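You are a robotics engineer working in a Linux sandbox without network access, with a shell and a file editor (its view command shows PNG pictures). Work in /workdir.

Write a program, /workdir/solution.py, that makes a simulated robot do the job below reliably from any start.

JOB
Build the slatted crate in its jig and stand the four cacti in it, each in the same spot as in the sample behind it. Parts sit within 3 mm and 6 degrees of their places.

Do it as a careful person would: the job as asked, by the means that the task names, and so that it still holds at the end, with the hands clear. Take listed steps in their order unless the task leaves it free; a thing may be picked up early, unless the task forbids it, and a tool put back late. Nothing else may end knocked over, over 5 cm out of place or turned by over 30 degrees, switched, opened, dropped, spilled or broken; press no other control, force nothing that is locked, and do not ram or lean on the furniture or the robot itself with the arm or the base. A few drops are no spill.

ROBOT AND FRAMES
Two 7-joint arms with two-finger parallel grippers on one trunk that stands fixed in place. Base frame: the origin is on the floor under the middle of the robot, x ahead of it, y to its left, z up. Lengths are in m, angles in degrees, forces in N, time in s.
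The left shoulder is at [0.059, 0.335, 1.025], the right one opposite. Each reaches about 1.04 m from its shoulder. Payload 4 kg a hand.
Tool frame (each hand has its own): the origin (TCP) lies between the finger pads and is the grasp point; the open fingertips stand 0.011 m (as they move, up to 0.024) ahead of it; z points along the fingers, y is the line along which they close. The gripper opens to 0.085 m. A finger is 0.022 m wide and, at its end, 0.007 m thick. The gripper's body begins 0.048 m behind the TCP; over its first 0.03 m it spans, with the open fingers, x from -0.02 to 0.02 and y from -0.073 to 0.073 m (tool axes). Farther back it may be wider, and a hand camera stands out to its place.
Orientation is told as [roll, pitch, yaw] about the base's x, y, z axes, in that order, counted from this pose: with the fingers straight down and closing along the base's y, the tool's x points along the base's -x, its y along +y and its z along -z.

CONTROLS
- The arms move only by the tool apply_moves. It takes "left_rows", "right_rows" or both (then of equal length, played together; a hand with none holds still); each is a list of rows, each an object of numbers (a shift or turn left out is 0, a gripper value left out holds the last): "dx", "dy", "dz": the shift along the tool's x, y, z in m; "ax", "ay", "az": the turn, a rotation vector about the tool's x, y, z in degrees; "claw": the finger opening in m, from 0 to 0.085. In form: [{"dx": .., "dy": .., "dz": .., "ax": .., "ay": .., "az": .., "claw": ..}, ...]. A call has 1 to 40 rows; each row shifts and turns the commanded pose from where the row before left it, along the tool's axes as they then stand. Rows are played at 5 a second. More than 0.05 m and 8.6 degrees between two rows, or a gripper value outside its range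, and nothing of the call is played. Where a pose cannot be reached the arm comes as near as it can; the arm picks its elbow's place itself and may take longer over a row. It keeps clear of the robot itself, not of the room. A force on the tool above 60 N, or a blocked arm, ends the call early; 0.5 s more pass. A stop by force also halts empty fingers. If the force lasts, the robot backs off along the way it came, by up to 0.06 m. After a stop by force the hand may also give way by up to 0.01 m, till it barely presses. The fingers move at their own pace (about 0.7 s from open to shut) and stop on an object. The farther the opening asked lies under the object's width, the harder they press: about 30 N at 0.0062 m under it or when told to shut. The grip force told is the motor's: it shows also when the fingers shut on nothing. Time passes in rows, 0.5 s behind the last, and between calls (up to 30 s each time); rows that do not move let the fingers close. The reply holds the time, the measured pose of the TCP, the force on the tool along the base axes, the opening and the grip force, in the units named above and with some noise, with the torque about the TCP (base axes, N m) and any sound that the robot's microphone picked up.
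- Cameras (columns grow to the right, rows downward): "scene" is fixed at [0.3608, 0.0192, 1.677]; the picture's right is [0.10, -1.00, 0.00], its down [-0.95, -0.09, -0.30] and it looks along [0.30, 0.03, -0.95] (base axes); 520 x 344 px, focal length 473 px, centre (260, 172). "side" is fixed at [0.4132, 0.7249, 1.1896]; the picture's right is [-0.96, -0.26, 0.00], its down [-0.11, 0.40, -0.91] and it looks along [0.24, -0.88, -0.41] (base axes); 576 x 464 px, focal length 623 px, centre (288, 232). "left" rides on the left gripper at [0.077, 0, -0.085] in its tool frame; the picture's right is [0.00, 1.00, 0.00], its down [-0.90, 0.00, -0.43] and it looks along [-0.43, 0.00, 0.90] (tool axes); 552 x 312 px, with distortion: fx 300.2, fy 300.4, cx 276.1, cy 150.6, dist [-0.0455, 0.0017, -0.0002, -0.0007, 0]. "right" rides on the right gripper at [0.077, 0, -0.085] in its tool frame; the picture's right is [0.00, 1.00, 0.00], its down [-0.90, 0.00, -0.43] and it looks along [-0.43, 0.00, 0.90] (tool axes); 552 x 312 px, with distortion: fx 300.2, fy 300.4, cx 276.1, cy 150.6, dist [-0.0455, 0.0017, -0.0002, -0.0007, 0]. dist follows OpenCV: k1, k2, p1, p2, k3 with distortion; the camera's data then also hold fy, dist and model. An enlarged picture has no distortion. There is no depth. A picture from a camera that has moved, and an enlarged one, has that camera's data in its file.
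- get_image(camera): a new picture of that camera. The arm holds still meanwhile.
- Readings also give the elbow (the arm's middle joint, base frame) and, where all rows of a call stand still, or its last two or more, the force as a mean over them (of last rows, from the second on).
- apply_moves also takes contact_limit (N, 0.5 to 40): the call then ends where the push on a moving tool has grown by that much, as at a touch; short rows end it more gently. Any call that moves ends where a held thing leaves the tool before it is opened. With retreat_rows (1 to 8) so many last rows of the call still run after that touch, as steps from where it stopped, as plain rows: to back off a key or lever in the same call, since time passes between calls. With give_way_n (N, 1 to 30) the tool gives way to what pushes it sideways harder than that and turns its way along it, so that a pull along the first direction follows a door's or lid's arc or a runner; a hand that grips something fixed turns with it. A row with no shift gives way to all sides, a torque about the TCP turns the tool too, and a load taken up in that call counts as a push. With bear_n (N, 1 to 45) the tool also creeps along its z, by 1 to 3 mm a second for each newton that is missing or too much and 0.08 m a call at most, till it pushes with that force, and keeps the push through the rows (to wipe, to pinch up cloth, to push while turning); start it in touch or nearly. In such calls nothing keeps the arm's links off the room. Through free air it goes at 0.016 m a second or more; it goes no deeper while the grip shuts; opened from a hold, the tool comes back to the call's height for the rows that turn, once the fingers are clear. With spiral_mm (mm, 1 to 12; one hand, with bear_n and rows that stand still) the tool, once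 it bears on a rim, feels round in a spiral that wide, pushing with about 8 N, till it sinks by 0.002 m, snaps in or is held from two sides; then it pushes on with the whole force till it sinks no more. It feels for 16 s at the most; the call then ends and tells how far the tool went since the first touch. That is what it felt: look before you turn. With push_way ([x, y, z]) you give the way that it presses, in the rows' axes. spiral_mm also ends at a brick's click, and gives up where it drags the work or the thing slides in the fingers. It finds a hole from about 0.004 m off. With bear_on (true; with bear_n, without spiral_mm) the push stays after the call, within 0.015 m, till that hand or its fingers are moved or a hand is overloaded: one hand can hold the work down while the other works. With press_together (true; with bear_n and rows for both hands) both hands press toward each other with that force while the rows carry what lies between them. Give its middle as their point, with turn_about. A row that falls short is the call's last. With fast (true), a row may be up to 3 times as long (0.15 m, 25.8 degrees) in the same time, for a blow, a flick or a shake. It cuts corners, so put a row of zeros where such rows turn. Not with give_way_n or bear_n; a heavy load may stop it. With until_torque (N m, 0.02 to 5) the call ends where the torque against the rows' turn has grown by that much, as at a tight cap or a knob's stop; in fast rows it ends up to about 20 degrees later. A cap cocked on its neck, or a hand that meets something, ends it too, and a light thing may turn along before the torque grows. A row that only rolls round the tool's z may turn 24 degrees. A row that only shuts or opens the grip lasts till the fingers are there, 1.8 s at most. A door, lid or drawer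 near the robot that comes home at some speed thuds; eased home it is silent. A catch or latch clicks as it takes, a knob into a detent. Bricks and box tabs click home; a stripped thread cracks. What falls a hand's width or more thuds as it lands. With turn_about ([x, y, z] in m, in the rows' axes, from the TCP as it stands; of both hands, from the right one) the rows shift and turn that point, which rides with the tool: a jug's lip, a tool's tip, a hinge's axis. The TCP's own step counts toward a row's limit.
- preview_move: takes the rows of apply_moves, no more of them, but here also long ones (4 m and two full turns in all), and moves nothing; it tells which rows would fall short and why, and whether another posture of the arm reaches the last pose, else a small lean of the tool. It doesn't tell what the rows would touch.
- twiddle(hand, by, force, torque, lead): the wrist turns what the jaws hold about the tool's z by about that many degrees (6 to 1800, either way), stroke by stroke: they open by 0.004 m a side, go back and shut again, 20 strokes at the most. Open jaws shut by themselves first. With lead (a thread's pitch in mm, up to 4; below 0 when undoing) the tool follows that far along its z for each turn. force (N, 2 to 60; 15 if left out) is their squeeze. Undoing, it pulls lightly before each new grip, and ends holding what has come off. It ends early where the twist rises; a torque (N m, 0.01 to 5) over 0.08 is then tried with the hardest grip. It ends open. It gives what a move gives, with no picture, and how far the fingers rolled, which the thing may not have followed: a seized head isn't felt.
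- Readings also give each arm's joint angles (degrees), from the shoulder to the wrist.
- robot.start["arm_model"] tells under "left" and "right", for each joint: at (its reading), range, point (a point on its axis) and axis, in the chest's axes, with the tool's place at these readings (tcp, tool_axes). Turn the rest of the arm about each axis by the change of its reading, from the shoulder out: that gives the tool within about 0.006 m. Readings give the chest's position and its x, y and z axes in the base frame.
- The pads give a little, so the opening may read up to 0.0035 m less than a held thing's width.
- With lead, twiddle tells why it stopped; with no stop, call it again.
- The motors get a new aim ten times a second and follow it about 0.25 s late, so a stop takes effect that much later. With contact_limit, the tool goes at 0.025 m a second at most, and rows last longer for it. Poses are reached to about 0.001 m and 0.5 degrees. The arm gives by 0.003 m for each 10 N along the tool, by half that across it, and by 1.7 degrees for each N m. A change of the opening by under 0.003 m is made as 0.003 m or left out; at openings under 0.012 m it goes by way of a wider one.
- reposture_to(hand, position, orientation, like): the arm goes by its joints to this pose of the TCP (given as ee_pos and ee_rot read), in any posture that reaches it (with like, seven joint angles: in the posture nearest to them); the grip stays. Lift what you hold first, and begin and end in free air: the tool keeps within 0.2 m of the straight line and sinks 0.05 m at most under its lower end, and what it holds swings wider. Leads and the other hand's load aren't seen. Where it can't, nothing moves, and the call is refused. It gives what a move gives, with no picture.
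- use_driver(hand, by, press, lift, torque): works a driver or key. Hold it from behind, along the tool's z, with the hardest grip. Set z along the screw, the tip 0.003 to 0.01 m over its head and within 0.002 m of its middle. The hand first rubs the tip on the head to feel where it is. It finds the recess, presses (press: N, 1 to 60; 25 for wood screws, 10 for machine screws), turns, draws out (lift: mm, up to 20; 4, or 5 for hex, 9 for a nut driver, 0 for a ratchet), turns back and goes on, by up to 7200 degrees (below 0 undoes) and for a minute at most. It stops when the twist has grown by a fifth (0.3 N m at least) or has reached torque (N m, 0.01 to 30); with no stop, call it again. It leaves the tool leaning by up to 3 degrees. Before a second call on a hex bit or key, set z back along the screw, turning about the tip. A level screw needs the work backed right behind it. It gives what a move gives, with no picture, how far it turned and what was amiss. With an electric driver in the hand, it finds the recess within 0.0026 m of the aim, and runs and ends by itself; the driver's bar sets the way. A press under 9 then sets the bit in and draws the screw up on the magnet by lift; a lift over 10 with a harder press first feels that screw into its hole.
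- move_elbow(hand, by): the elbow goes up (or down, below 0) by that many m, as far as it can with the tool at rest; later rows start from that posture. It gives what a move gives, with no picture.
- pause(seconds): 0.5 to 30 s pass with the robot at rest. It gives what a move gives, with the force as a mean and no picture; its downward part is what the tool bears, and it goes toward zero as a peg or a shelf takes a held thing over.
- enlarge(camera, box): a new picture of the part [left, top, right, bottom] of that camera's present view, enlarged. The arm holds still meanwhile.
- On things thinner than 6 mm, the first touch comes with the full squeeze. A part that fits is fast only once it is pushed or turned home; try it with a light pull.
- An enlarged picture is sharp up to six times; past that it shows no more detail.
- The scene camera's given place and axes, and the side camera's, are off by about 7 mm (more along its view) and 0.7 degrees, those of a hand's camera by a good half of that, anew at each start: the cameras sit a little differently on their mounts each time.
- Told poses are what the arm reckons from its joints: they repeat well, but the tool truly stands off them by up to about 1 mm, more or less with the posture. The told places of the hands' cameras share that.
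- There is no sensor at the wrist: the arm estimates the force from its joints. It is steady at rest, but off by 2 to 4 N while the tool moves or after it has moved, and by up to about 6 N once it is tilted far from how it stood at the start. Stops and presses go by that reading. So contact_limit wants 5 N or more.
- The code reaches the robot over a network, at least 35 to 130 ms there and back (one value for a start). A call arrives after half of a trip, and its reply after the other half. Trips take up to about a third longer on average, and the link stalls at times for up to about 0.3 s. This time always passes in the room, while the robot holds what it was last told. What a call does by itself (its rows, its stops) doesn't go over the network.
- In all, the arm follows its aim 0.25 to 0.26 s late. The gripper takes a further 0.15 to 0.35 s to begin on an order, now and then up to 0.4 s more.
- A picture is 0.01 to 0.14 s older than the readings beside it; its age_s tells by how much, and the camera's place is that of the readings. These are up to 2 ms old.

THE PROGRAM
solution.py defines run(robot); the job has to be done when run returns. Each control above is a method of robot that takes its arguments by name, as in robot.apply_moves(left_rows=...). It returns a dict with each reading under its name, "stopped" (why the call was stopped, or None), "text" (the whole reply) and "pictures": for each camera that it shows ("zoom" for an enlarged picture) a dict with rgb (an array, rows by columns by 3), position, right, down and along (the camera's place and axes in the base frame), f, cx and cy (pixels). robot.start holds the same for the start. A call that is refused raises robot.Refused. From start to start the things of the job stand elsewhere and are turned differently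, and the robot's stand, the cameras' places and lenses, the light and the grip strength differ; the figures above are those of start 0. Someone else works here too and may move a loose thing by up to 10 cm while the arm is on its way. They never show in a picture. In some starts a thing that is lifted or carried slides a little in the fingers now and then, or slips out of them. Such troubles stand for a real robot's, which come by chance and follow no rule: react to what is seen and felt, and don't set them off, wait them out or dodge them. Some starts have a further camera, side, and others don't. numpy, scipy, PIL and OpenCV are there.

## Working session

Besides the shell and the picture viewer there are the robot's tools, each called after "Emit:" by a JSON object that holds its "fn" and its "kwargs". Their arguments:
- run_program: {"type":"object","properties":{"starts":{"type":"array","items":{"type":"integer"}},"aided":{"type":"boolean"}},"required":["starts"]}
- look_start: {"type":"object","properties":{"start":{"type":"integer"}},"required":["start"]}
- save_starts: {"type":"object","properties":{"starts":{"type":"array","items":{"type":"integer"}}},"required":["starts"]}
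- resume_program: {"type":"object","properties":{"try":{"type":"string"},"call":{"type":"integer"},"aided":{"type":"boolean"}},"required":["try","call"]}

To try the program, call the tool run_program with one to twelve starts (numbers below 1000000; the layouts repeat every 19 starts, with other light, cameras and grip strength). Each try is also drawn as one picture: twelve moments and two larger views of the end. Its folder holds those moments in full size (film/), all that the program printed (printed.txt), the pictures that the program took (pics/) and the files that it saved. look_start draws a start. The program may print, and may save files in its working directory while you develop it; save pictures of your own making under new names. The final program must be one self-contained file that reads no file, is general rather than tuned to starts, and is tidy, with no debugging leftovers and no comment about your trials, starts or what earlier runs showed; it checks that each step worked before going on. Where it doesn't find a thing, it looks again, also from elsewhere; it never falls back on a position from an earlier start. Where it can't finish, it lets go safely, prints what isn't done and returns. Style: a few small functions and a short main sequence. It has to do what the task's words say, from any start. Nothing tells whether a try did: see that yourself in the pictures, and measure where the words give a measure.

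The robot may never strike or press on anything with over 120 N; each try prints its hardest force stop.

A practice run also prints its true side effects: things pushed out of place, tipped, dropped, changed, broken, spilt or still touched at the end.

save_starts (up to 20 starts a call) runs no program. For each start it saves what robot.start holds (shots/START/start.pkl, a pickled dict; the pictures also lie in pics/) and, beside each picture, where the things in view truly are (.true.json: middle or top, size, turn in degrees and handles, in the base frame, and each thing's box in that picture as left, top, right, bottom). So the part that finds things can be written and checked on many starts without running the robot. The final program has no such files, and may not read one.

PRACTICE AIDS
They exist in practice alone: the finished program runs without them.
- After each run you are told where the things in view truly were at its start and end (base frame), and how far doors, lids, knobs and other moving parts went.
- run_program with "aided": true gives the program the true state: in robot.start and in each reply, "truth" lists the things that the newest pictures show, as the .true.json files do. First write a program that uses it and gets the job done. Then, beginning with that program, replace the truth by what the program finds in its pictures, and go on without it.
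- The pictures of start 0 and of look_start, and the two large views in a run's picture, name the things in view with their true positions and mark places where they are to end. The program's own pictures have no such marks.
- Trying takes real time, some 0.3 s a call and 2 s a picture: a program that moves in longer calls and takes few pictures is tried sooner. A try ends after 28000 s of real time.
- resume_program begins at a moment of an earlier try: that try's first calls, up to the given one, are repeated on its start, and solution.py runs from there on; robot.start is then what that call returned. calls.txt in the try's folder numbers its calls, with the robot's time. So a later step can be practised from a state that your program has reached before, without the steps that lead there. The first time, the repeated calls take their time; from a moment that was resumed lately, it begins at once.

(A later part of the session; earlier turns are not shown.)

```bash
cd /workdir && cat src/c_parts.py
```

```text
# ---------------------------------------------------------------- the cacti

def beads(*lines):
    """Spheres (x, y, z, radius) strung along lines whose corners are given the same way."""
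    return np.concatenate([np.linspace(a, b, int(norm(np.subtract(a, b)) / 2) + 2)[:-1]
                           for line in lines for a, b in zip(line, line[1:])] + [[line[-1] for line in lines]])


def stem(x, y, top, radius):
    return [(x, y, 28, radius), (x, y, top - radius, radius)]


def branch(x, fork, top):
    return [(x / 2, 0, fork, 3.4), (x, 0, fork, 3.4), (x, 0, top - 3.4, 3.4)]


# A cactus's frame lies under the middle of its pot. Each kind has its green stems, its flower, the
# colours of pot and flower, and the width, heights and directions at which the plant can be held.
Kind = namedtuple("Kind", "stems flower pot bloom width heights turns")
ALL_ROUND = range(0, 360, 15)
KINDS = {
    "barrel": Kind(beads([(0, 0, 33, 12), (0, 0, 40.5, 13.2), (0, 0, 45.5, 12.8)]), [(0, 0, 58, 4)],
                   "red", "pink", 25, (41, 46), ALL_ROUND),
    "cluster": Kind(beads(stem(1.1, 5.2, 78, 4.9), stem(-4, -2.5, 68.5, 5.4), stem(5.8, -2.8, 54, 4.4)),
                    [(-4, -2.5, 70, 3.4)], "grey", "white", 19, (50, 55), range(-3, 357, 60)),
    "column": Kind(beads(stem(0, 0, 80, 7.5)), [(0, 0, 82, 3.8)], "yellow", "yellow", 14.5, (58, 65), ALL_ROUND),
    "saguaro": Kind(beads(stem(0, 0, 92.3, 6.2), branch(12, 55, 81), branch(-12, 64.5, 84)), [],
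                    "blue", None, 12.5, (66, 74), (-9, 0, 9, 171, 180, 189)),
}
POT = np.concatenate([np.c_[circle(0, 0, radius), [z] * 20] for radius, z in ((9.4, 0), (13.5, 17), (13.5, 25.5))])
SOIL_EDGES = edges(circle(0, 0, 11.6, 30)[::-1], 25.5, step=1.2)


def hidden(points, eye, spheres):
    """Which points have a sphere on their line of sight, in front of them or behind."""
    sight = (points - eye) / norm(points - eye, axis=1, keepdims=True)
    centres = spheres[:, :3] - eye
    return ((centres ** 2).sum(axis=1) - (sight @ centres.T) ** 2 < (spheres[:, 3] - 0.03) ** 2).any(axis=1)


def crown(kind):
    """The pattern of a cactus's top."""
    x, y, z, radius = kind.stems[kind.stems[:, 2].argmax()]
    pattern = [("green", 1, (x, y, z + radius) - axis(10, 16, 22))]
    if kind.flower:
        return pattern + [(kind.bloom, 1, kind.flower[0][:3] + 1.5 * lattice([-1, 1], [-1, 1], [0]))]
    return pattern + [("green", 0.5, axis(z, z + 3))]


def cactus_model(kind, close=False):
    """The outlines of the green stems and of the pot; for a close fit, also the soil's edge and a grey pot's sheen."""
    stems, plant = kind.stems, np.array([*kind.stems, *kind.flower])

    def model(view, pose):
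        eye = carry(inv(pose), [view.pose[:3, 3]])[0]
        distance = norm(stems[:, :3] - eye, axis=1, keepdims=True)
        sight, sine = (stems[:, :3] - eye) / distance, stems[:, 3:] / distance
        across = np.cross(sight, (0, 0, 1))
        across /= norm(across, axis=1, keepdims=True)
        normals = np.array([c * across + s * np.cross(sight, across) for c, s in circle(0, 0, 1, 40)])
        points = (stems[:, :3] + stems[:, 3:] * (normals * np.sqrt(1 - sine ** 2) - sight * sine)).reshape(-1, 3)
        green = np.stack([points, points + 0.1 * np.cross(normals, sight).reshape(-1, 3)], axis=1)
        pot = view.pixels(carry(pose, POT)).astype(np.float32)
        hull = POT[cv2.convexHull(pot, clockwise=True, returnPoints=False)[:, 0]]
        sides = zip(hull, np.roll(hull, -1, axis=0))
        near = SOIL_EDGES[close & (SOIL_EDGES[:, 0, :2] @ eye[:2] > 0)]
        rim = np.concatenate([pieces_of(a, b, 2.0) for a, b in sides] + [near])
        glaze = 1.3 * view.colours[kind.pot] + (view.white / 30 if close and kind.pot == "grey" else 0)
        return [(1.3 * view.colours["green"], green[~hidden(points, eye, plant) & (points[:, 2] > 27)]),
                (glaze, rim[~hidden(rim[:, 0], eye, plant)])]
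    return model


# ---------------------------------------------------------------- the parts

def slat_outline(view, pose):
    """A slat before any background: its top if seen edge-on, else the rim of what looks like its face."""
    eye = carry(inv(pose), [view.pose[:3, 3]])[0]
    if abs(eye[1]) < 20:
        return wooden(SLAT_EDGES)(view, pose)
    face, halves = int(np.sign(eye[1])), []
    rim = SLAT_RIM[:, ::-face] + [0, 1.4 * face, 0]
    for half in (-1, 1):
        probes = view.pixels(carry(pose, lattice(half * np.arange(16, 34, 2), [1.5 * face], np.arange(-7, 3))))
        shade = [np.median(read(view.shades[..., channel], probes)) for channel in range(3)]
        halves.append((-1.5 * ramp(norm(view.shades - shade, axis=2), 0.08, 0.45), rim[half * rim[:, 0, 0] > 0]))
    return halves


# A grip is the hand's pose in the part's frame, the openings to hold, take and let go, a cost,
# and whether it is one for a fallen part, where the fingertips may land on what the part lies on.
Grip = namedtuple("Grip", "pose width wide loose cost fallen", defaults=[False])


def grip_at(height, depth, yaw, pitch, width, cost=0.0):
    """A grip on the part's z axis at that height, with the fingertips so deep beyond it."""
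    pose = frame(z=height, yaw=yaw, pitch=pitch) @ frame(z=-depth)
    return Grip(pose, width, width + 11, max(width + 6, 13), cost + abs(pitch - 6) / 15)


class Part:
    """A thing to be moved, with its pose as last seen and its seat in the crate's frame.

    slack, wobble and settle bound how far it may be off on the table, in the hand and (about its foot) in
    its seat. rise is the lift that frees it. Over its seat, entry is the height at which it is lined up,
    clear the one from which it is tried, pokes times between two looks, and leeway the one to let go at.
    Once fallen, it is known by its look and shape, and can be taken by its spans: each a point, the axis
    that is to run between the fingers, a width and a cost. Its flips turn it into poses that look much the
    same, and a fit that agrees better than sure ends the search for it. It can be dragged by its pads (x, z)."""
    turns, foot, middle, pokes, leeway, tolerance, flat = (0,), frame(), frame(), 1, 3, (3, 3, 3), True
    flips, sure = [], 0.55

    def __init__(self, name, pose, seat):
        self.name, self.pose, self.seat, self.done = name, pose, seat, False
        self.grip = self.held = None
        self.slot, self.misses = pose, []

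    def spheres(self):
        return shifted(self.pose, self.bulk)

    @property
    def tilt(self):
        return np.degrees(np.arccos(np.clip(self.pose[2, 2], -1, 1)))

    @property
    def astray(self):
        """Whether it has toppled or, if it is a wooden part, stands outside its rack."""
        return self.tilt > 20 or self.flat and mismatch(self.pose, self.slot)[0] > 10

    @property
    def clear(self):
        return self.entry

    def swap(self, twin):
        """Change roles with a like part: each keeps its seat."""
        self.pose, twin.pose = twin.pose, self.pose
        self.slot, twin.slot = twin.slot, self.slot
        self.misses, twin.misses = twin.misses, self.misses

    def centre(self, pose):
        return (pose @ self.middle)[:3, 3]

    def lowest(self, pose):
        return (shifted(pose, self.bulk) @ [0, 0, 1, -1]).min()

    def resting(self, pose, ground=TABLE):
        """The pose, lifted as far as it reaches into the ground."""
        return raised(pose, max(ground - self.lowest(pose), 0))

    def standing(self, view, guess, spread):
        """Its upright pose near a guess, and the agreement; the top of a wooden part must also have its colour."""
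        pose, score = locate([view], self.model, guess, spread)
        if self.flat:
            top = carry(pose, self.top)
            shades = read(view.colours["pale"], view.pixels(top))[view.sees(top)]
            score *= shades.sum() / (len(shades) + 0.2)
        return pose, score

    def fallen_grips(self):
        """Grips from above by which it can be picked up as it lies."""
        for point, along, width, risk in self.spans:
            across = np.cross(self.pose[:3, along], self.pose[:3, 1] if self.flat else (0, 0, 1))
            middle = carry(self.pose, [point])[0] - (0, 0, width / 2 * abs(across[2]))
            heading, wide = np.degrees(np.arctan2(across[0], -across[1])), min(width + 11, 85)
            rolls = [] if abs(across[2]) > 0.6 else [0, -9, 9, -18, 18] if width < 30 else [0]
            for yaw, roll, pitch, shift in itertools.product([0, 180], rolls, range(-24, 25, 12), [0, -7, 7]):
                pose = frame(*middle, yaw=heading + yaw) @ frame(shift, 0, 0, roll, pitch) @ frame(z=-6 - tuck(width))
                overhang = 7 * np.sign(pitch) * (width > 70)  # a slat's end is narrower than a leaning finger
                cost = risk + abs(roll) / 4 + abs(pitch) / 8 + abs(shift + overhang) / 2
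                yield Grip(inv(self.pose) @ pose, width, wide, wide, cost, True)

    def squared(self, held):
        """Its pose in the hand as the jaws leave it: free only to slide and turn in the plane between them."""
        return frames(values_of(held @ self.grip.pose) * [1, 0, 1, 0, 1, 0]) @ inv(self.grip.pose)

    def apart(self, pose, other):
        """The farthest that any point of the part goes from one pose to the other."""
        return norm(carry(pose, self.bulk[:, :3]) - carry(other, self.bulk[:, :3]), axis=1).max()


class Side(Part):
    model = outline = staticmethod(wooden(SIDE_EDGES))
    boxes, shape = SIDE_BOXES, staticmethod(wireframe(SIDE_BOXES))
    look = [("pale", 1, lattice([-62, -30, 0, 30, 62], [0], [-52, -31, -8])),
            ("pale", 1, lattice([-58, 58], [-12], [-3, -30, -56])),
            ("pale", -2, np.r_[lattice([-74, 74], [-6], [-5, -30, -60]), lattice([-36, 0, 36], [0], [1, -73])])]
    top = lattice(np.arange(-60, 61, 10), [0], [-4])
    spans = [((x, 0, -36), 0, 64, 0) for x in (-34, 34)] + [
        ((x, -8, z), 2, 12, 0) for z in (-36, -16) for x in (-58, 58)]
    pads = lattice([0, -30, 30], [-31, -12, -50])
    flips, sure = [frame(), frame(z=-80.6, pitch=180), frame(yaw=180), frame(z=-80.6, roll=180)], 0.68
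    bulk = np.concatenate([block((-64, 0, -66), (64, 0, -6), 12, 2)]
                          + [block((x, -8, -60), (x, -8, -6), 9, 6.5) for x in (-58, 58)])
    grips = [grip_at(-12, 10, yaw, pitch, 3) for yaw in (0, 180) for pitch in range(-30, 31, 5)]
    slack, wobble, settle = (10, 12, 0.9, 0.5, 0.5, 4), (6, 0.4, 9, 0, 6, 0), (1.5, 0.8, 6, 7, 4, 0.8)
    rise, entry, clear, pokes, foot, middle = 40, 28, 13, 6, frame(0, -9, -59), frame(z=-31)


class Slat(Part):
    model, outline = staticmethod(wooden(SLAT_EDGES)), staticmethod(slat_outline)
    boxes, shape = SLAT_BOXES, staticmethod(wireframe(SLAT_BOXES))
    look = [("pale", 1, lattice([-36, -18, 0, 18, 36], [0], [-6, 0, 6])),
            ("pale", -1, np.r_[lattice([-45, 45], [0], [-5, 0, 5]), lattice([-26, -9, 9, 26], [0], [-12, 12])])]
    top = lattice(np.arange(-36, 37, 6), [0], [8])
    spans = [((-20, 0, 0), 0, 15, 0), ((20, 0, 0), 0, 15, 0), ((-28, 0, 0), 0, 22, 4), ((28, 0, 0), 0, 22, 4),
             ((0, 0, 0), 2, 80, 4)]
    pads = lattice([0, -20, 20], [0, -4, 4])
    bulk = block((-38, 0, -7.5), (38, 0, 6.5), 10, 1.5)
    grips = [grip_at(25, 26 / np.cos(np.radians(pitch)) - 11 * abs(np.tan(np.radians(pitch))), yaw, pitch, 3)
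             for yaw in (0, 180) for pitch in range(-18, 19, 3)]
    slack, wobble, settle = (30, 12, 0.9, 0.5, 0.5, 4), (6, 0.4, 8, 0, 6, 0), (2, 3, 10, 0.5, 16, 6)
    turns, rise, leeway = (0, 180), 30, 6
    tolerance = (12, 3, 3)  # lengthwise the grooves set its place, and hide its ends

    @property
    def entry(self):
        return 75 - self.seat[2, 3]


class Cactus(Part):
    slack, wobble, settle = (10, 10, 0.9, 0.5, 0.5, 25), (5, 2.5, 9, 1.5, 6, 20), (4, 4, 7, 10, 10, 20)
    turns, entry, leeway = range(0, 360, 30), 76, 4.5
    middle, tolerance, flat = frame(z=42), (3.5, 3.5, 5), False

    def __init__(self, name, seat):
        super().__init__(name + " cactus", None, seat)
        self.kind = kind = KINDS[name]
        self.model = self.outline = cactus_model(kind, close=True)
        self.shape, self.spans = cactus_model(kind), [((0, 0, 17), 2, 27, 0), ((0, 0, 38), 2, kind.width, 0)]
        self.bulk = np.array([*kind.stems[::2], *kind.flower, (0, 0, 10, 10.5), (0, 0, 20, 14)])
        top = (self.bulk[:, 2] + self.bulk[:, 3]).max()
        self.rise = top - kind.heights[0] + 24
        self.look = [("green", 2, kind.stems[kind.stems[:, 2] > 32][::2, :3]),
                     ("green", -1, axis(6, 14, top + 6)), (kind.pot, 1, np.r_[axis(4, 12), ring(6, 6, 18)[::2]]),
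                     *crown(kind)]
        self.grips = [grip_at(height, 12, yaw, pitch, kind.width, 0.5 * shallow) for yaw in kind.turns
                      for shallow, height in enumerate(kind.heights) for pitch in range(-40, 41, 8)]
        self.grips += [grip_at(22, 8, yaw, pitch, 27, 2) for yaw in ALL_ROUND for pitch in (-48, 48)]
```

```bash
cd /workdir && sed -n 1,420p src/e_job.py
```

```text
# ---------------------------------------------------------------- planning

SILL = block((SILL_EDGE, -500, 900), (SILL_EDGE + 30, 500, 920), 20, 5)
SAMPLE_BULK = np.r_[block((-48, -62, -29), (48, 62, 53), 14, 5), block((-20, -30, 66), (20, 30, 79), 14, 6)]
ASIDES = [frame(yaw=137.5 * n) @ frame(0.42 * n ** 0.5) @ frame(yaw=-137.5 * n) for n in range(36)]
LANDING = 9
Plan = namedtuple("Plan", "cost hand grip goal")


def outside(crate, points, margin=0):
    """Which points lie outside the ground plan of a crate."""
    return (np.abs(carry(inv(crate), points)[:, :2]) - margin > [58, 72]).any(axis=1)


def clearance(poses, opening, spheres):
    """The least gap between a hand in these poses and the spheres."""
    boxes = hand_boxes(opening)
    middles, halves, least = boxes.mean(axis=1), (boxes[:, 1] - boxes[:, 0]) / 2, 80.0
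    for pose in poses:
        local = shifted(inv(pose), spheres)
        local = local[norm(local[:, :2], axis=1) < 180]
        gaps = norm(np.maximum(np.abs(local[:, None, :3] - middles) - halves, 0), axis=2) - local[:, 3:]
        over_table = (carry(pose, middles)[:, 2] - halves @ np.abs(pose[2, :3])).min() - TABLE
        least = min(gaps.min(initial=least), over_table)
    return least


def way(hand, pose, rise):
    """Poses along a hand's way up from a pose: first straight up, then to the travelling height."""
    low = hand.over(pose, rise)
    high = hand.aloft(low, OVER_ALL + 50)
    return [pose, hand.over(pose, rise / 2), low, frame(*(high - low)[:3, 3] / 2) @ low, high]


def effort(hand, pose, upright, rise, opening, spheres):
    """A cost for coming down to a pose, the last of the way without leaning; infinite if there is no room."""
    cost = max(hand.strain(pose), hand.strain(raised(pose, upright)))
    gap = clearance(way(hand, pose, rise), opening, spheres) if cost < np.inf else 0
    return cost + max(10 - gap, 0) / 2 if gap > 2.5 else np.inf


def best_plan(hands, part, grips, goals, spheres, handed=False):
    """The easiest way to take a part and bring it to one of the goals (pairs of pose and cost), if any."""
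    best, starts = Plan(np.inf, None, None, None), []
    for hand, grip in itertools.product(hands, grips):
        taking = 0 if handed else effort(hand, part.pose @ grip.pose, 10, part.rise, grip.wide, spheres)
        starts.append((taking + grip.cost, hand, grip))
    for start, hand, grip in sorted(starts, key=lambda entry: entry[0]):
        for goal, cost in goals:
            swing = abs(hand.turn_of(goal @ grip.pose)[2] - hand.turn_of(part.pose @ grip.pose)[2])
            cost += start + swing / 180 * (0.5 + abs(angles(grip.pose)[1]) / 15)
            if cost < best.cost:
                cost += effort(hand, goal @ grip.pose, part.entry, part.entry, grip.loose, spheres)
                best = Plan(cost, hand, grip, goal) if cost < best.cost else best
    return best if best.hand else None


def meeting(giver, hold, grip, place):
    """The easiest pose for a part to pass from a hold of one hand to a grip of the other, and its cost."""
    a, b = hold.pose[:3, 2], grip.pose[:3, 2]
    y, z = giver.side * (a - b) / norm(a - b), (a + b) / norm(a + b)
    fork = frame(*grip.pose[:3, 3])
    fork[:3, :3] = np.column_stack([np.cross(y, z), y, z])
    poses = [frame(*place, 0, pitch, yaw) @ inv(fork) for pitch in (-10, -25, 5, 20) for yaw in (0, -25, 25)]
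    costs = [giver.strain(pose @ hold.pose) + giver.other.strain(pose @ grip.pose) for pose in poses]
    return poses[np.argmin(costs)], min(costs) + abs(a @ b) * 3


def passing_grips(giver, part, hold, place):
    """The grips by which the other hand can take a part out of a hold."""
    body = shifted(raised(hold.pose, 2 * TABLE), hand_bulk(hold.wide, 7))
    for grip, shift in itertools.product(part.grips, (0, -8, 8) if part.flat else (0,)):
        grip = grip._replace(pose=frame(shift) @ grip.pose, wide=grip.width + 22, cost=grip.cost + abs(shift))
        if -0.56 < hold.pose[:3, 2] @ grip.pose[:3, 2] < 0.45:
            gap = clearance([raised(grip.pose, 2 * TABLE + by) for by in (0, 25, 60)], grip.wide, body)
            if gap > 5:
                yield grip._replace(cost=grip.cost + max(15 - gap, 0) + meeting(giver, hold, grip, place)[1])


def best_holds(hands, part, spheres):
    """The hands and holds that can pick up a fallen part: the easiest first, but less strictly so after misses."""
    holds = []
    for hand, hold in itertools.product(hands, part.fallen_grips()):
        pose = raised(part.pose @ hold.pose, LANDING)
        if clearance([pose], hold.wide, part.spheres()) > 0.5:
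            cost = hold.cost + effort(hand, pose, 10, 30, hold.wide, spheres)
            holds.append((cost + 2 * len(part.misses) * CHANCE.random(), hand, hold))
    return [(hand, hold) for cost, hand, hold in sorted(holds, key=lambda entry: entry[0]) if cost < np.inf]


def way_out(part, spheres, crate):
    """The shift by which a lying part best gets clear of what stands higher than its underside, if any does."""
    body, walls = part.spheres()[:, :2], spheres[spheres[:, 2] + spheres[:, 3] > part.lowest(part.pose) + 3, :2]

    def crowding(shift):
        gaps = [norm(body[:, None] + share * np.array(shift) - walls, axis=2).min(axis=1) for share in (0.3, 0.6, 1)]
        return np.exp(-np.array(gaps) / 12).mean()

    shifts = [shift for shift in circle(0, 0, 32, 16)
              if (np.abs(carry(inv(crate) @ frame(*shift), [part.centre(part.pose)])[0, :2]) < [155, 250]).all()]
    best = min(shifts, key=crowding, default=(0, 0))
    return frame(*best) if crowding(best) < 0.85 * crowding((0, 0)) else None


def best_touch(hands, part, shift, spheres):
    """The hand and the pose for its shut fingertips to bear on a lying part and draw it along, if there are any."""
    best = (np.inf, None, None)
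    for (x, z), hand, yaw, roll in itertools.product(part.pads, hands, range(0, 360, 45), (0, -20, 20, -38, 38)):
        pad = frame(*carry(part.pose, [(x, 0, z)])[0], roll=roll, yaw=angles(part.pose)[2] + yaw)
        pose, cost = raised(pad @ frame(y=6 * np.sign(roll)), 1.5), abs(roll) / 10 + abs(x) / 5
        for end in (pose, shift @ pose):
            cost += effort(hand, hand.over(end, 8), 10, 30, 0, spheres) if cost < best[0] else 0
        best = (cost, hand, pose) if cost < best[0] else best
    return best[1:]


# ---------------------------------------------------------------- the work

class Job:
    """What is known of the table, and the steps that the hands take on it."""

    def __init__(self, robot):
        self.hands = left, right = Hand(robot, "left"), Hand(robot, "right")
        left.other, right.other = right, left
        self.crate, self.sample = frame(), None
        self.parts, self.fixtures = [], []
        self.views, self.first_views, self.before = [], [], []

    @property
    def sides(self):
        return self.parts[:2]

    def overlook(self, x, y, points=None):
        """Pictures from both hands, held high on either side of a place on the table."""
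        share, y = np.clip((x - 640) / 220, -0.7, 1.2), np.clip(y, -260, 260)
        leftward = y + 160 > self.hands[0].pose[1, 3]
        for hand in self.hands[::1 if leftward else -1]:
            target = (640 + 220 * share, y + 160 * hand.side, 750)
            hand.travel(hand.aiming(target, 470 + 50 * share, 0, 4 - 18 * share), opening=AJAR)
        return [self.picture(hand, points) for hand in self.hands]

    def picture(self, hand, points):
        """A picture in which the battens and the walls built so far count as screens."""
        view = hand.look(points)
        view.hide(self.crate, BATTEN_BOXES)
        for part in self.parts:
            if part.flat and part.done:
                view.hide(part.pose, part.boxes)
        return view

    def close_up(self, spot, reach):
        """Pictures of a spot from either side and from above."""
        points, hand = spot + ring(reach, reach, 0), self.hands[int(spot[1] < 0)]
        views = self.overlook(*spot[:2], points)
        hand.other.rest()
        hand.travel(hand.aiming(spot, 340, 180, 30))
        views.append(self.picture(hand, points))
        for view in views:
            view.hide(self.sample, WALL_BOXES)
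        return views

    def find_crate(self):
        """Find the jig, and set the cameras right by the floor that lies in it."""
        for x, y in ((660, -50), (760, 50), (560, 0)):
            jig, score = find_fixture(self.overlook(x, y), JIG_LOOK, [])
            if score > 0.5:
                floors = [calibrate(hand, raised(jig, 18)) for hand in self.hands]
                self.hands[1].rest()
                return frames(np.mean([values_of(floor) for floor in floors], axis=0))
        raise Stuck("the jig was not found")

    def find_rack(self, name, pattern, pieces, slots, bulk):
        """The poses of the parts that stand in a rack."""
        pieces = np.concatenate([moved(slot, pieces) for slot in slots])
        for x, y in ((660, -50), (760, -150), (760, 100), (560, 0)):
            rack, likeness = find_fixture(self.overlook(x, self.crate[1, 3] + y), pattern, [self.crate])
            views = self.overlook(*rack[:2, 3], carry(rack, pieces[:, 0]))
            rack, score = reconcile(views, wooden(pieces), rack, (14, 14, 0, 0, 0, 8))
            if likeness + score > 0.95:
                self.fixtures.append(shifted(rack, bulk))
                return [rack @ slot for slot in slots]
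        raise Stuck(f"the {name} were not found")

    def read_sample(self):
        """Find the sample; gives a cactus for each hole, to be stood and turned as there."""
        scores = [dict.fromkeys(KINDS, 0.0) for _ in HOLES]
        for aside in (0, -70, 70, -130):
            rough = find_sample(self.overlook(880, self.crate[1, 3] + aside), self.crate)
            views = self.overlook(rough[0, 3], rough[1, 3] + aside, carry(rough, TOP_EDGES[:, 0]))
            self.sample, score = reconcile(views, shaded(TOP_EDGES), rough, (24, 14, 0, 0, 0, 16))
            if score < 0.3:
                continue
            fits = [{name: fit_cactus(views, kind, (self.sample @ hole)[:3, 3], 3) for name, kind in KINDS.items()}
                    for hole in HOLES]
            for row, fit in zip(scores, fits):
                row.update({name: row[name] + fit[name][1] for name in KINDS})
            order, lead = best_order(scores)
            if lead > 0.25:
                turns = [angles(inv(self.sample) @ fit[name][0])[2] for name, fit in zip(order, fits)]
                return [Cactus(name, hole @ frame(yaw=turn)) for name, hole, turn in zip(order, HOLES, turns)]
        raise Stuck("the sample cannot be read")

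    def survey(self):
        """Find the crate's floor, read the sample and find every part."""
        for hand in self.hands:
            hand.rest()
        self.crate = self.find_crate()
        self.fixtures = [shifted(self.crate, JIG_BULK)]
        slats = self.find_rack("end slats", SLAT_RACK_LOOK, SLAT_EDGES, SLAT_SLOTS, SLAT_RACK_BULK)
        sides = self.find_rack("sides", SIDE_RACK_LOOK, SIDE_EDGES, SIDE_SLOTS, SIDE_RACK_BULK)
        cacti = sorted(self.read_sample(), key=lambda cactus: cactus.kind.stems[:, 2].max())
        self.parts = [Side("side", *poses) for poses in zip(sides, SIDE_SEATS)]
        self.parts += [Slat("end slat", *poses) for poses in zip(slats, SLAT_SEATS)] + cacti
        self.find_cacti()
        self.first_views = self.views

    def loose_cacti(self):
        return [part for part in self.parts if isinstance(part, Cactus) and not part.done]

    def twins(self, part):
        return [other for other in self.parts if other is not part and other.name == part.name]

    def glance(self):
        return self.overlook(640, self.crate[1, 3] - 50)

    def scan(self):
        """Take pictures of the whole table."""
        far = self.overlook(860, self.crate[1, 3] - 50)
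        self.views = self.glance() + far

    def spots(self, step, *boxes):
        """Spots all over the table, but for some crates."""
        spots = table_spots(step)
        for box in boxes:
            spots = spots[outside(box, spots)]
        return spots

    def find_cacti(self):
        """Look over the whole table for the cacti that are not yet in the crate, standing or fallen."""
        self.scan()
        missing = self.loose_cacti()
        for spot in likely_spots(self.views, self.spots(3, self.sample, self.crate), len(missing) + 4):
            if missing:
                views = self.overlook(*spot[:2], spot + lattice([-8, 8], [-8, 8], [0, 95]))
                fits = [(*fit_cactus(views, cactus.kind, spot, 10), cactus) for cactus in missing]
                pose, score, cactus = max(fits, key=lambda fit: fit[1])
                if score > 0.47:
                    cactus.pose = pose
                    missing.remove(cactus)
        for cactus in missing:
            self.find_fallen(cactus)

    def leads(self, part):
        """Rough poses for a part, where things have changed: since the survey, and at the crate of late."""
        spots = self.spots(4, self.sample)
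        aside = np.abs(carry(inv(self.crate), spots))
        around, near = outside(self.crate, spots) & (aside[:, 1] < 345), aside.max(axis=1) < 100
        for earlier, chosen in ((self.first_views, around), (self.before, near)):
            places = (spots[chosen, None] + axis(*range(2, 90, 6))).reshape(-1, 3)
            poses = likely_poses(list(map(View.since, self.views, earlier)) or self.views, part, places, 80)
            for _ in range(3):
                yield from poses[:1]
                poses = [pose for pose in poses if norm(part.centre(pose) - part.centre(poses[0])) > 25]

    def find_fallen(self, part):
        """Look for a part that has fallen, with less trust in a place where it was missed; True if it is found."""
        reach, best = norm(shifted(inv(part.middle), part.bulk)[:, :3], axis=1).max() + 10, (None, 0.4)
        for guess in self.leads(part):
            pose, score = fit_fallen(self.close_up(part.centre(guess), reach), part, guess)
            for places, doubt in (([twin.pose for twin in self.twins(part)], 1), (part.misses, 0.15)):
                score -= doubt * any(norm(part.centre(pose) - part.centre(place)) < 8 for place in places)
            score *= outside(self.sample, [part.centre(pose)], 8 * (part.centre(pose)[2] > TABLE + 40))[0]
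            best = max(best, (pose, score), key=lambda fit: fit[1])
            if score > part.sure:
                break
        if best[0] is not None:
            part.pose = part.resting(best[0])
        return best[0] is not None

    def search(self, part):
        """Look for a lost part; a wooden one that has not fallen anywhere is next looked for in its rack."""
        part.misses += [part.pose] * (part.pose is not None)
        if isinstance(part, Cactus):
            return self.find_cacti()
        self.scan()
        if not self.find_fallen(part):
            part.pose = part.slot

    def obstacles(self, without):
        others = [part.spheres() for part in self.parts if part.pose is not None and part not in without]
        return np.concatenate([SILL, shifted(self.sample, SAMPLE_BULK)] + others)

    def seats(self, part):
        return [(self.crate @ part.seat @ frame(yaw=turn), 0.5 * (turn != 0)) for turn in part.turns]

    def parking(self, part):
        """Goals where a part can stand aside: across the battens, in its rack, or on bare table before the jig."""
        if isinstance(part, Side):
            return [(self.crate @ frame(x, 0, 68, yaw=angles(part.seat)[2] + turn), abs(x) / 20 + turn / 60)
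                    for x in (0, -14, 20) for turn in (0, 180)]
        if isinstance(part, Slat):
            return [(part.slot @ frame(yaw=turn), 0.0) for turn in part.turns]
        spots = carry(self.crate, lattice(np.arange(-165, -104, 15), np.arange(-280, 61, 10), [-18]))
        gaps = norm(spots[:, None, :2] - self.obstacles([])[:, :2], axis=2).min(axis=1)
        bare = evidence(self.views, BARE_LOOK, spots) > 0.6
        scores = np.minimum(gaps, 90) * bare - 0.02 * norm(spots - self.crate[:3, 3], axis=1)
        return [(frame(*spots[scores.argmax()], yaw=turn), 0.0) for turn in part.turns if scores.max() > 30]

    def in_the_way(self, part):
        """The loose cacti that crowd a part, the worst first; a cactus may itself have to be taken anew."""
        cacti = [cactus for cactus in self.loose_cacti() if cactus.pose is not None]
        plans = (best_plan(self.hands, part, part.grips, goals, self.obstacles([part] + cacti))
                 for goals in (self.seats(part), self.parking(part)))
        for wish in filter(None, plans):
            poses = way(wish.hand, part.pose @ wish.grip.pose, part.rise) + [wish.goal @ wish.grip.pose]
            gaps = {cactus: clearance(poses, wish.grip.wide, cactus.spheres()) for cactus in cacti} | {part: 3}
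            yield from (cactus for cactus in sorted(cacti, key=gaps.get) if gaps[cactus] <= 3)
        gaps = {cactus: norm(cactus.centre(cactus.pose) - part.centre(part.pose)) for cactus in cacti}
        yield from (cactus for cactus in sorted(cacti, key=gaps.get) if part.astray and 0 < gaps[cactus] < 100)

    def clear_the_way(self, part):
        """Stand aside a cactus that is in the way of a part; or else take first a twin that stands close to it."""
        for cactus in self.in_the_way(part):
            plan = self.fetch(cactus, self.parking(cactus))
            if plan:
                return self.stand(plan.hand, cactus, plan.goal)
        gaps = {twin: norm(twin.centre(twin.pose) - part.centre(part.pose))
                for twin in self.twins(part) if not twin.done and not twin.misses}
        if min(gaps.values(), default=np.inf) > 110 or len(part.misses) < 2:
            raise Lost(part, "there is no room to take it")
        return part.swap(min(gaps, key=gaps.get))

    def fetch(self, part, goals):
        """Take a part in a way that suits one of the goals; gives the plan, or None if there is no such way."""
        for _ in range(6):
            plan = best_plan(self.hands, part, part.grips, goals, self.obstacles([part]))
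            if plan is None:
                return None
            self.hover(plan.hand, part, plan.grip, part.rise)
            if self.look_over(plan.hand, part) < 8:
                self.pinch(plan.hand, part, plan.grip, part.rise)
                self.lift(plan.hand, part, plan.grip, part.rise)
                return plan
        raise Lost(part, "it cannot be made out clearly")

    def best_rescue(self, part, place):
        """A hand and hold for a fallen part, with a plan to stand it up or for the other hand to seat it; or None.

        The more often it was missed, the nearer to the jig and the racks the fingers may feel their way down."""
        spheres, parking = self.obstacles([part]), self.parking(part)
        fixtures = shifted(frame(z=-min(len(part.misses) // 2, 3)), np.concatenate(self.fixtures))
        for hand, hold in best_holds(self.hands, part, np.r_[spheres, fixtures])[:50]:
            if hold.pose[2, 2] > 0.6:
                plan = best_plan([hand], part, [hold], parking, spheres, handed=True)
            else:
                grips = passing_grips(hand, part, hold, place)
                plan = best_plan([hand.other], part, grips, self.seats(part), spheres, handed=True)
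            if plan:
                return hand, hold, plan
        return None

    def rescue(self, part):
        """Pick up a fallen part, and pass it on if it lay flat; gives the plan from there, or None if there is none."""
        place = carry(self.crate, [(-60, -130, 180)])[0]
        for _ in range(4):
            rescue = self.best_rescue(part, place)
            if rescue is None:
                return None
            hand, hold, plan = rescue
            self.hover(hand, part, hold, 40)
            if self.look_over(hand, part) < 4:
                self.pinch(hand, part, hold, 40)
                self.lift(hand, part, hold, 40)
                if plan.hand is not hand:
                    self.hand_over(hand, part, plan.grip, meeting(hand, hold, plan.grip, place)[0])
                return plan
        raise Lost(part, "it cannot be made out clearly")

    def drag(self, part):
        """Draw a wooden part that lies in a tight place into the open, where it has to be looked for anew."""
        spheres = self.obstacles([part])
        shift = way_out(part, np.concatenate([spheres] + self.fixtures), self.crate)
        hand, pose = best_touch(self.hands, part, shift, spheres) if shift is not None else (None, None)
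        if hand:
            hand.other.rest()
            hand.go(hand.over(pose, 30), opening=0)
            if not hand.feel(raised(pose, -8), 2, 6) and hand.pose[2, 3] - pose[2, 3] < LANDING:
                hand.move(shift @ hand.aim, 3, bear_n=7)
            hand.move(hand.over(hand.aim, 40), 8)
            raise Lost(part, "it had to be drawn clear")

    def hand_over(self, giver, part, grip, pose):
        """Pass the held part to the other hand, at that pose."""
        taker, lying, offer = giver.other, part.pose, pose @ inv(part.held)
        start = taker.over(pose @ grip.pose, 70)
        try:
            if not (giver.travel(offer, offer[2, 3]) and taker.travel(taker.hanging(start), opening=grip.wide)
                    and taker.move(start, 20)):
                raise Stuck("the hands cannot be brought together")
            part.pose = giver.pose @ part.held
            self.pinch(taker, part, grip, 70)
            giver.grip(part.grip.loose)
            taker.load, part.grip, part.held = part, grip, inv(grip.pose)
            giver.move(giver.aim @ frame(z=60), 8)
        finally:
            part.pose, idle = lying, giver if taker.load else taker
            idle.move(idle.hanging(idle.aim), 20)
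            idle.rest()

    def hover(self, hand, part, grip, rise):
        hand.other.rest()
        hand.go(hand.over(part.pose @ grip.pose, rise), opening=grip.wide)
        if abs(hand.opening - grip.wide) > 3:
            hand.grip(grip.wide)

    def look_over(self, hand, part):
        """Correct a part's pose from the hand above it; gives how far off it was."""
        view = hand.look(part.spheres()[:, :3], 20)
```

```bash
cd /workdir && sed -n 420,900p src/e_job.py
```

```text
        view = hand.look(part.spheres()[:, :3], 20)
        if part.tilt < 10:
            pose, score = part.standing(view, part.pose, part.slack)
        else:
            pivot = frame(*part.centre(part.pose))
            pose, _ = locate([view], part.shape, part.pose, (10, 10, 0, 0, 0, 6), pivot)
            pose, score = locate([view], part.shape, pose, (2, 2, 2, 2, 2, 1), pivot)
            pose = part.resting(pose)
        if score < 0.4:
            raise Lost(part, "it is not where it was seen")
        (shift, turn), part.pose = mismatch(pose @ part.middle, part.pose @ part.middle), pose
        if part.flat and mismatch(pose, part.slot)[0] < 4:
            part.slot = pose
        return max(shift, turn / 3)

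    def pinch(self, hand, part, grip, rise):
        """Come down by touch and shut the fingers on a part; if they catch on something else, a little higher."""
        goal = part.pose @ grip.pose
        hand.move(hand.over(goal, rise), 5)
        free = hand.feel(goal, 2 if grip.fallen else 4, 8)
        if free or hand.pose[2, 3] - goal[2, 3] < LANDING * grip.fallen:
            for higher in (0 if free else tuck(grip.wide) - tuck(grip.width), 2):
                if higher:
                    hand.move(raised(hand.aim, higher))
                hand.grip(max(grip.width - SQUEEZE, 0))
                if hand.holds(grip):
                    return
                hand.grip(grip.wide)
        hand.move(hand.over(goal, rise), 8)
        raise Lost(part, "the fingers did not get hold of it")

    def lift(self, hand, part, grip, rise):
        hand.load, part.grip = part, grip
        part.held = part.squared(inv(hand.pose) @ part.pose)
        hand.move(hand.over(hand.aim, 10), 2.5)
        hand.move(hand.over(part.pose @ grip.pose, rise), 5)

    def ferry(self, hand, part, pose):
        """Carry the held part to a pose, passing over everything on the table."""
        hanging = hand.pose[2, 3] - part.lowest(hand.pose @ part.held)
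        hand.go(hand.over(pose @ inv(part.held), 0), OVER_ALL + hanging)

    def let_go(self, hand, part, pose, rise):
        hand.grip(part.grip.loose)
        part.pose = pose
        hand.move(hand.over(hand.aim, rise), 8)

    def stand(self, hand, part, goal):
        """Set the held part down by touch alone."""
        self.ferry(hand, part, raised(goal, part.rise))
        hand.feel(raised(goal, -3) @ inv(part.held), 3, 6)
        self.let_go(hand, part, goal, part.rise)

    def watch(self, hand, spheres):
        """Bring the other hand's camera to where it sees a thing at this hand's fingers from the side."""
        watcher, body, points = hand.other, hand.spheres(), carry(inv(hand.pose), spheres[:, :3])
        target = spheres[:, :3].mean(axis=0) + [0, 0, 20]

        def cost(pose):
            unseen = struck(hand_boxes(hand.opening), (inv(hand.pose) @ pose @ watcher.camera)[:3, 3], points, 1).mean()
            cramped, sideways = max(75 - clearance([pose], AJAR, body), 0), abs(pose[:3, 0] @ hand.pose[:3, 1])
            barred, far = max(15 - clearance(watcher.course(pose)[::3], AJAR, body), 0), norm(pose[:3, 3] - target)
            return watcher.strain(pose) / 4 + cramped / 10 + barred / 5 + 4 * unseen + far / 200 - 2 * sideways

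        poses = [min((watcher.aiming(target, distance, yaw * watcher.side, -32) for distance in (340, 390, 450)),
                     key=cost) for yaw in (-20, 0, 20, 245, 270, 295, 320)]
        for pose in sorted(poses, key=cost)[:3]:
            if mismatch(watcher.pose, pose)[0] > 30:
                watcher.travel(pose, opening=AJAR)
            if mismatch(watcher.pose, pose)[0] < 60:
                return
            watcher.rest()
        raise Stuck("the other hand cannot get a view of it")

    def sight(self, hand, spheres, walls=True):
        """A picture of a part in the crate, set right by floor and walls, and how far off those seemed to stand."""
        view = hand.look(np.r_[spheres[:, :3], carry(self.crate, lattice([-48, 48], [-62, 62], [0, 59]))], 10)
        bodies = [spheres] + [part.spheres() for part in self.parts if part.done]
        marks = FLOOR_EDGES[view.clear_of(bodies, carry(self.crate, FLOOR_EDGES[:, 0]))]
        if walls and all(side.done for side in self.sides):
            marks = np.r_[marks, WALL_EDGES[view.clear_of([spheres], carry(self.crate, WALL_EDGES[:, 0]))]]
        offset = locate([view], wooden(marks), self.crate, (4, 4, 0.1, 0.1, 0.1, 1.5))[0] @ inv(self.crate)
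        view.pose = inv(offset) @ view.pose
        view.screens += [(inv(self.crate) @ view.pose, WALL_BOXES)] * walls
        return view, offset

    def measure(self, hand, part):
        """See from both hands how the part lies in one; gives how far the crate seems to stand off from it."""
        spheres = shifted(hand.pose @ part.held, part.bulk)
        self.watch(hand, spheres)
        (own, offset), (other, _) = self.sight(hand, spheres), self.sight(hand.other, spheres)
        holder = inv(offset) @ hand.pose
        pivot = frame(*carry(holder, [(0, 0, 10)])[0], yaw=angles(holder)[2])
        pose, score = fit_held([own, other], part, holder @ part.squared(part.held), pivot)
        if score < 0.25:
            raise Stuck("it cannot be seen in the hand")
        part.held = inv(holder) @ pose
        return offset

    def dip(self, hand, part, seat):
        """Dip a slat into its grooves and look again: one that catches turns in the fingers, too lightly to be felt."""
        before, free = part.held, hand.feel(raised(seat, part.entry - 14), 3, 7)
        hand.move(raised(seat, part.entry), 4)
        self.measure(hand, part)
        return free and part.apart(before, part.held) < 4

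    def lower(self, hand, part, seats):
        """Lower the hand by touch toward each in turn of some poses that may seat its part; True once one does."""
        for seat in seats:
            hand.move(raised(seat, part.clear), 4)
            if isinstance(part, Slat) and not self.dip(hand, part, seat):
                break
            hand.feel(raised(seat, 3), 4, 7)
            if hand.pose[2, 3] - seat[2, 3] < part.leeway + 1.8:
                hand.feel(raised(seat, -6), 1.5, 7)
            if hand.pose[2, 3] - seat[2, 3] < part.leeway:
                return True
            if hand.pose[2, 3] - seat[2, 3] < part.clear - 6:
                hand.move(raised(hand.aim, 8), 2)
                break
        hand.move(raised(seat, part.entry), 4)
        return False

    def ease_home(self, hand, side):
        """Ease a held side inward and down, as its lowest slat can land on the jig's corner stops."""
        inward, start = frame(*-1.5 * (self.crate @ side.seat)[:3, 1]), hand.aim
        hand.move(inward @ raised(start, 1), 1)
        hand.feel(inward @ raised(start, -5), 1.5, 7)
        hand.move(inv(inward) @ hand.aim)

    def insert(self, hand, part, goal):
        """Line the held part up by sight and lower it into its seat, a little more aside at each new try."""
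        self.ferry(hand, part, raised(goal, part.entry))
        part.pose, asides = goal, itertools.cycle(ASIDES)
        for _ in range(16):
            before = part.held
            offset = self.measure(hand, part)
            if isinstance(part, Cactus):
                goal = goal @ frame(yaw=angles(inv(before) @ part.held)[2])
            seat = offset @ goal @ inv(part.held)
            if hand.stretch(seat) > REACH or clearance([seat], part.grip.loose, self.obstacles([part])) < 0.5:
                raise Stuck("it has turned too far in the fingers")
            if part.apart(before, part.held) >= 4:
                hand.travel(raised(seat, part.entry), hand.pose[2, 3])
            elif self.lower(hand, part, (next(asides) @ seat for _ in range(part.pokes))):
                if isinstance(part, Side):
                    self.ease_home(hand, part)
                return self.let_go(hand, part, goal, part.entry)
        raise Stuck("it will not go in")

    def judge(self, views, part, least=0.3):
        """Settle from some views whether a part sits in its seat."""
        pose, score = locate(views, part.model, part.pose, part.settle, part.pose @ part.foot)
        off = inv(self.crate @ part.seat @ part.foot) @ pose @ part.foot
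        part.done = score > least and norm(off[:3, 3] / part.tolerance) < 1 and off[2, 2] > np.cos(np.radians(6))
        if score <= least:
            raise Lost(part, "it cannot be seen in its seat")
        part.pose = pose

    def lean(self, views, side):
        upright = self.crate @ side.seat
        pose, _ = locate(views, side.model, upright, (1, 0.5, 0.5, 7, 0, 0.5), upright @ side.foot)
        return abs(angles(inv(upright) @ pose)[0])

    def true_up(self, views):
        """Stand upright any side that is seen to lean."""
        for side in self.sides * 3:
            with contextlib.suppress(Stuck):
                if side.done and self.lean(views, side) > 1.4 and self.straighten(side):
                    views = [self.sight(hand, side.spheres(), walls=False)[0] for hand in self.hands]

    def inspect(self, hand, part):
        """See from both hands whether a part has stayed in its seat, and whether the sides are still upright."""
        views = [self.sight(camera, part.spheres(), walls=not part.flat)[0] for camera in (hand, hand.other)]
        self.judge(views, part)
        if part.flat:
            self.true_up(views)

    def oversee(self, spheres, walls=True):
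        """Pictures of something in the crate, from both hands held high."""
        self.overlook(*self.crate[:2, 3])
        return [self.sight(hand, spheres, walls)[0] for hand in self.hands]

    def reconsider(self, slat):
        """Look at the crate anew: the sides may lean, and a slat last known at its seat may sit in it after all."""
        views = self.oversee(self.sides[0].spheres(), walls=False)
        if mismatch(slat.pose, self.crate @ slat.seat)[0] < 10:
            with contextlib.suppress(Lost):
                self.judge(views, slat, 0.5)
        self.true_up(views)

    def review(self):
        """Look at the finished crate from both sides, for a cactus that a later one has put out of place."""
        cacti = [part for part in self.parts if isinstance(part, Cactus)]
        views = self.oversee(np.concatenate([cactus.spheres() for cactus in cacti]))
        for cactus in cacti:
            with contextlib.suppress(Lost):
                self.judge(views, cactus)

    def straighten(self, side):
        """Stand a side upright by shutting the fingers on it where it belongs; False if no hand can get at it."""
        side.pose = upright = self.crate @ side.seat
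        grips = [grip._replace(wide=24) for grip in side.grips]
        plan = best_plan(self.hands, side, grips, [(upright, 0.0)], self.obstacles([side]))
        if plan:
            self.hover(plan.hand, side, plan.grip, side.rise)
            side.pose, side.grip = self.sight(plan.hand, side.spheres(), walls=False)[1] @ upright, plan.grip
            self.pinch(plan.hand, side, plan.grip, side.rise)
            self.ease_home(plan.hand, side)
            self.let_go(plan.hand, side, upright, side.rise)
            self.watch(plan.hand, side.spheres())
        return plan is not None

    def put_back(self):
        """Set down whatever is held: as it lay, or where it can stand. A wooden part levels itself as it lands."""
        for hand in self.hands:
            part = hand.load
            if part:
                if part.flat and not part.grip.fallen:
                    part.held = inv(part.grip.pose)
                goals = [(part.pose, 0.0)] if part.grip.fallen else self.parking(part) or self.seats(part)
                goal, _ = min(goals, key=lambda goal: goal[1] + hand.strain(goal[0] @ inv(part.held)))
                self.stand(hand, part, goal)

    def go_at(self, part):
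        """The next thing to do toward seating a part."""
        if part.pose is None:
            raise Lost(part, "it has not been found")
        plan = self.fetch(part, self.seats(part)) if part.tilt < 55 else None
        if plan is None and part.astray:
            if part.flat and abs(part.pose[2, 1]) > 0.7 and len(part.misses) in range(3, 20, 3):
                self.drag(part)
            plan = self.rescue(part)
        if plan is None:
            self.clear_the_way(part)
        elif plan.grip.fallen:
            self.stand(plan.hand, part, plan.goal)
        else:
            self.insert(plan.hand, part, plan.goal)
            self.inspect(plan.hand, part)

    def install(self, part):
        """Go at a part until it is seen to sit in its place."""
        self.before = self.glance()
        for attempt in range(20):
            try:
                self.put_back()
                if attempt and isinstance(part, Slat):
                    self.reconsider(part)
                if not part.done:
                    self.go_at(part)
            except Stuck as reason:
                print(f"{part.name}: {reason}")
                if isinstance(reason, Lost) and not any(hand.load for hand in self.hands):
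                    self.search(reason.part)
            if part.done:
                return
        raise Stuck(f"the {part.name} could not be put in its place")


def run(robot):
    job = Job(robot)
    try:
        job.survey()
        for part in job.parts:
            job.install(part)
        job.review()
        for cactus in job.loose_cacti():
            job.install(cactus)
    except (Stuck, robot.Refused) as reason:
        left = ", ".join(part.name for part in job.parts if not part.done) or "the whole job"
        print(f"Stopped, as {reason}. Not done: {left}.")
    for step in (job.put_back, *(hand.rest for hand in job.hands)):
        with contextlib.suppress(Stuck, robot.Refused):
            step()
```

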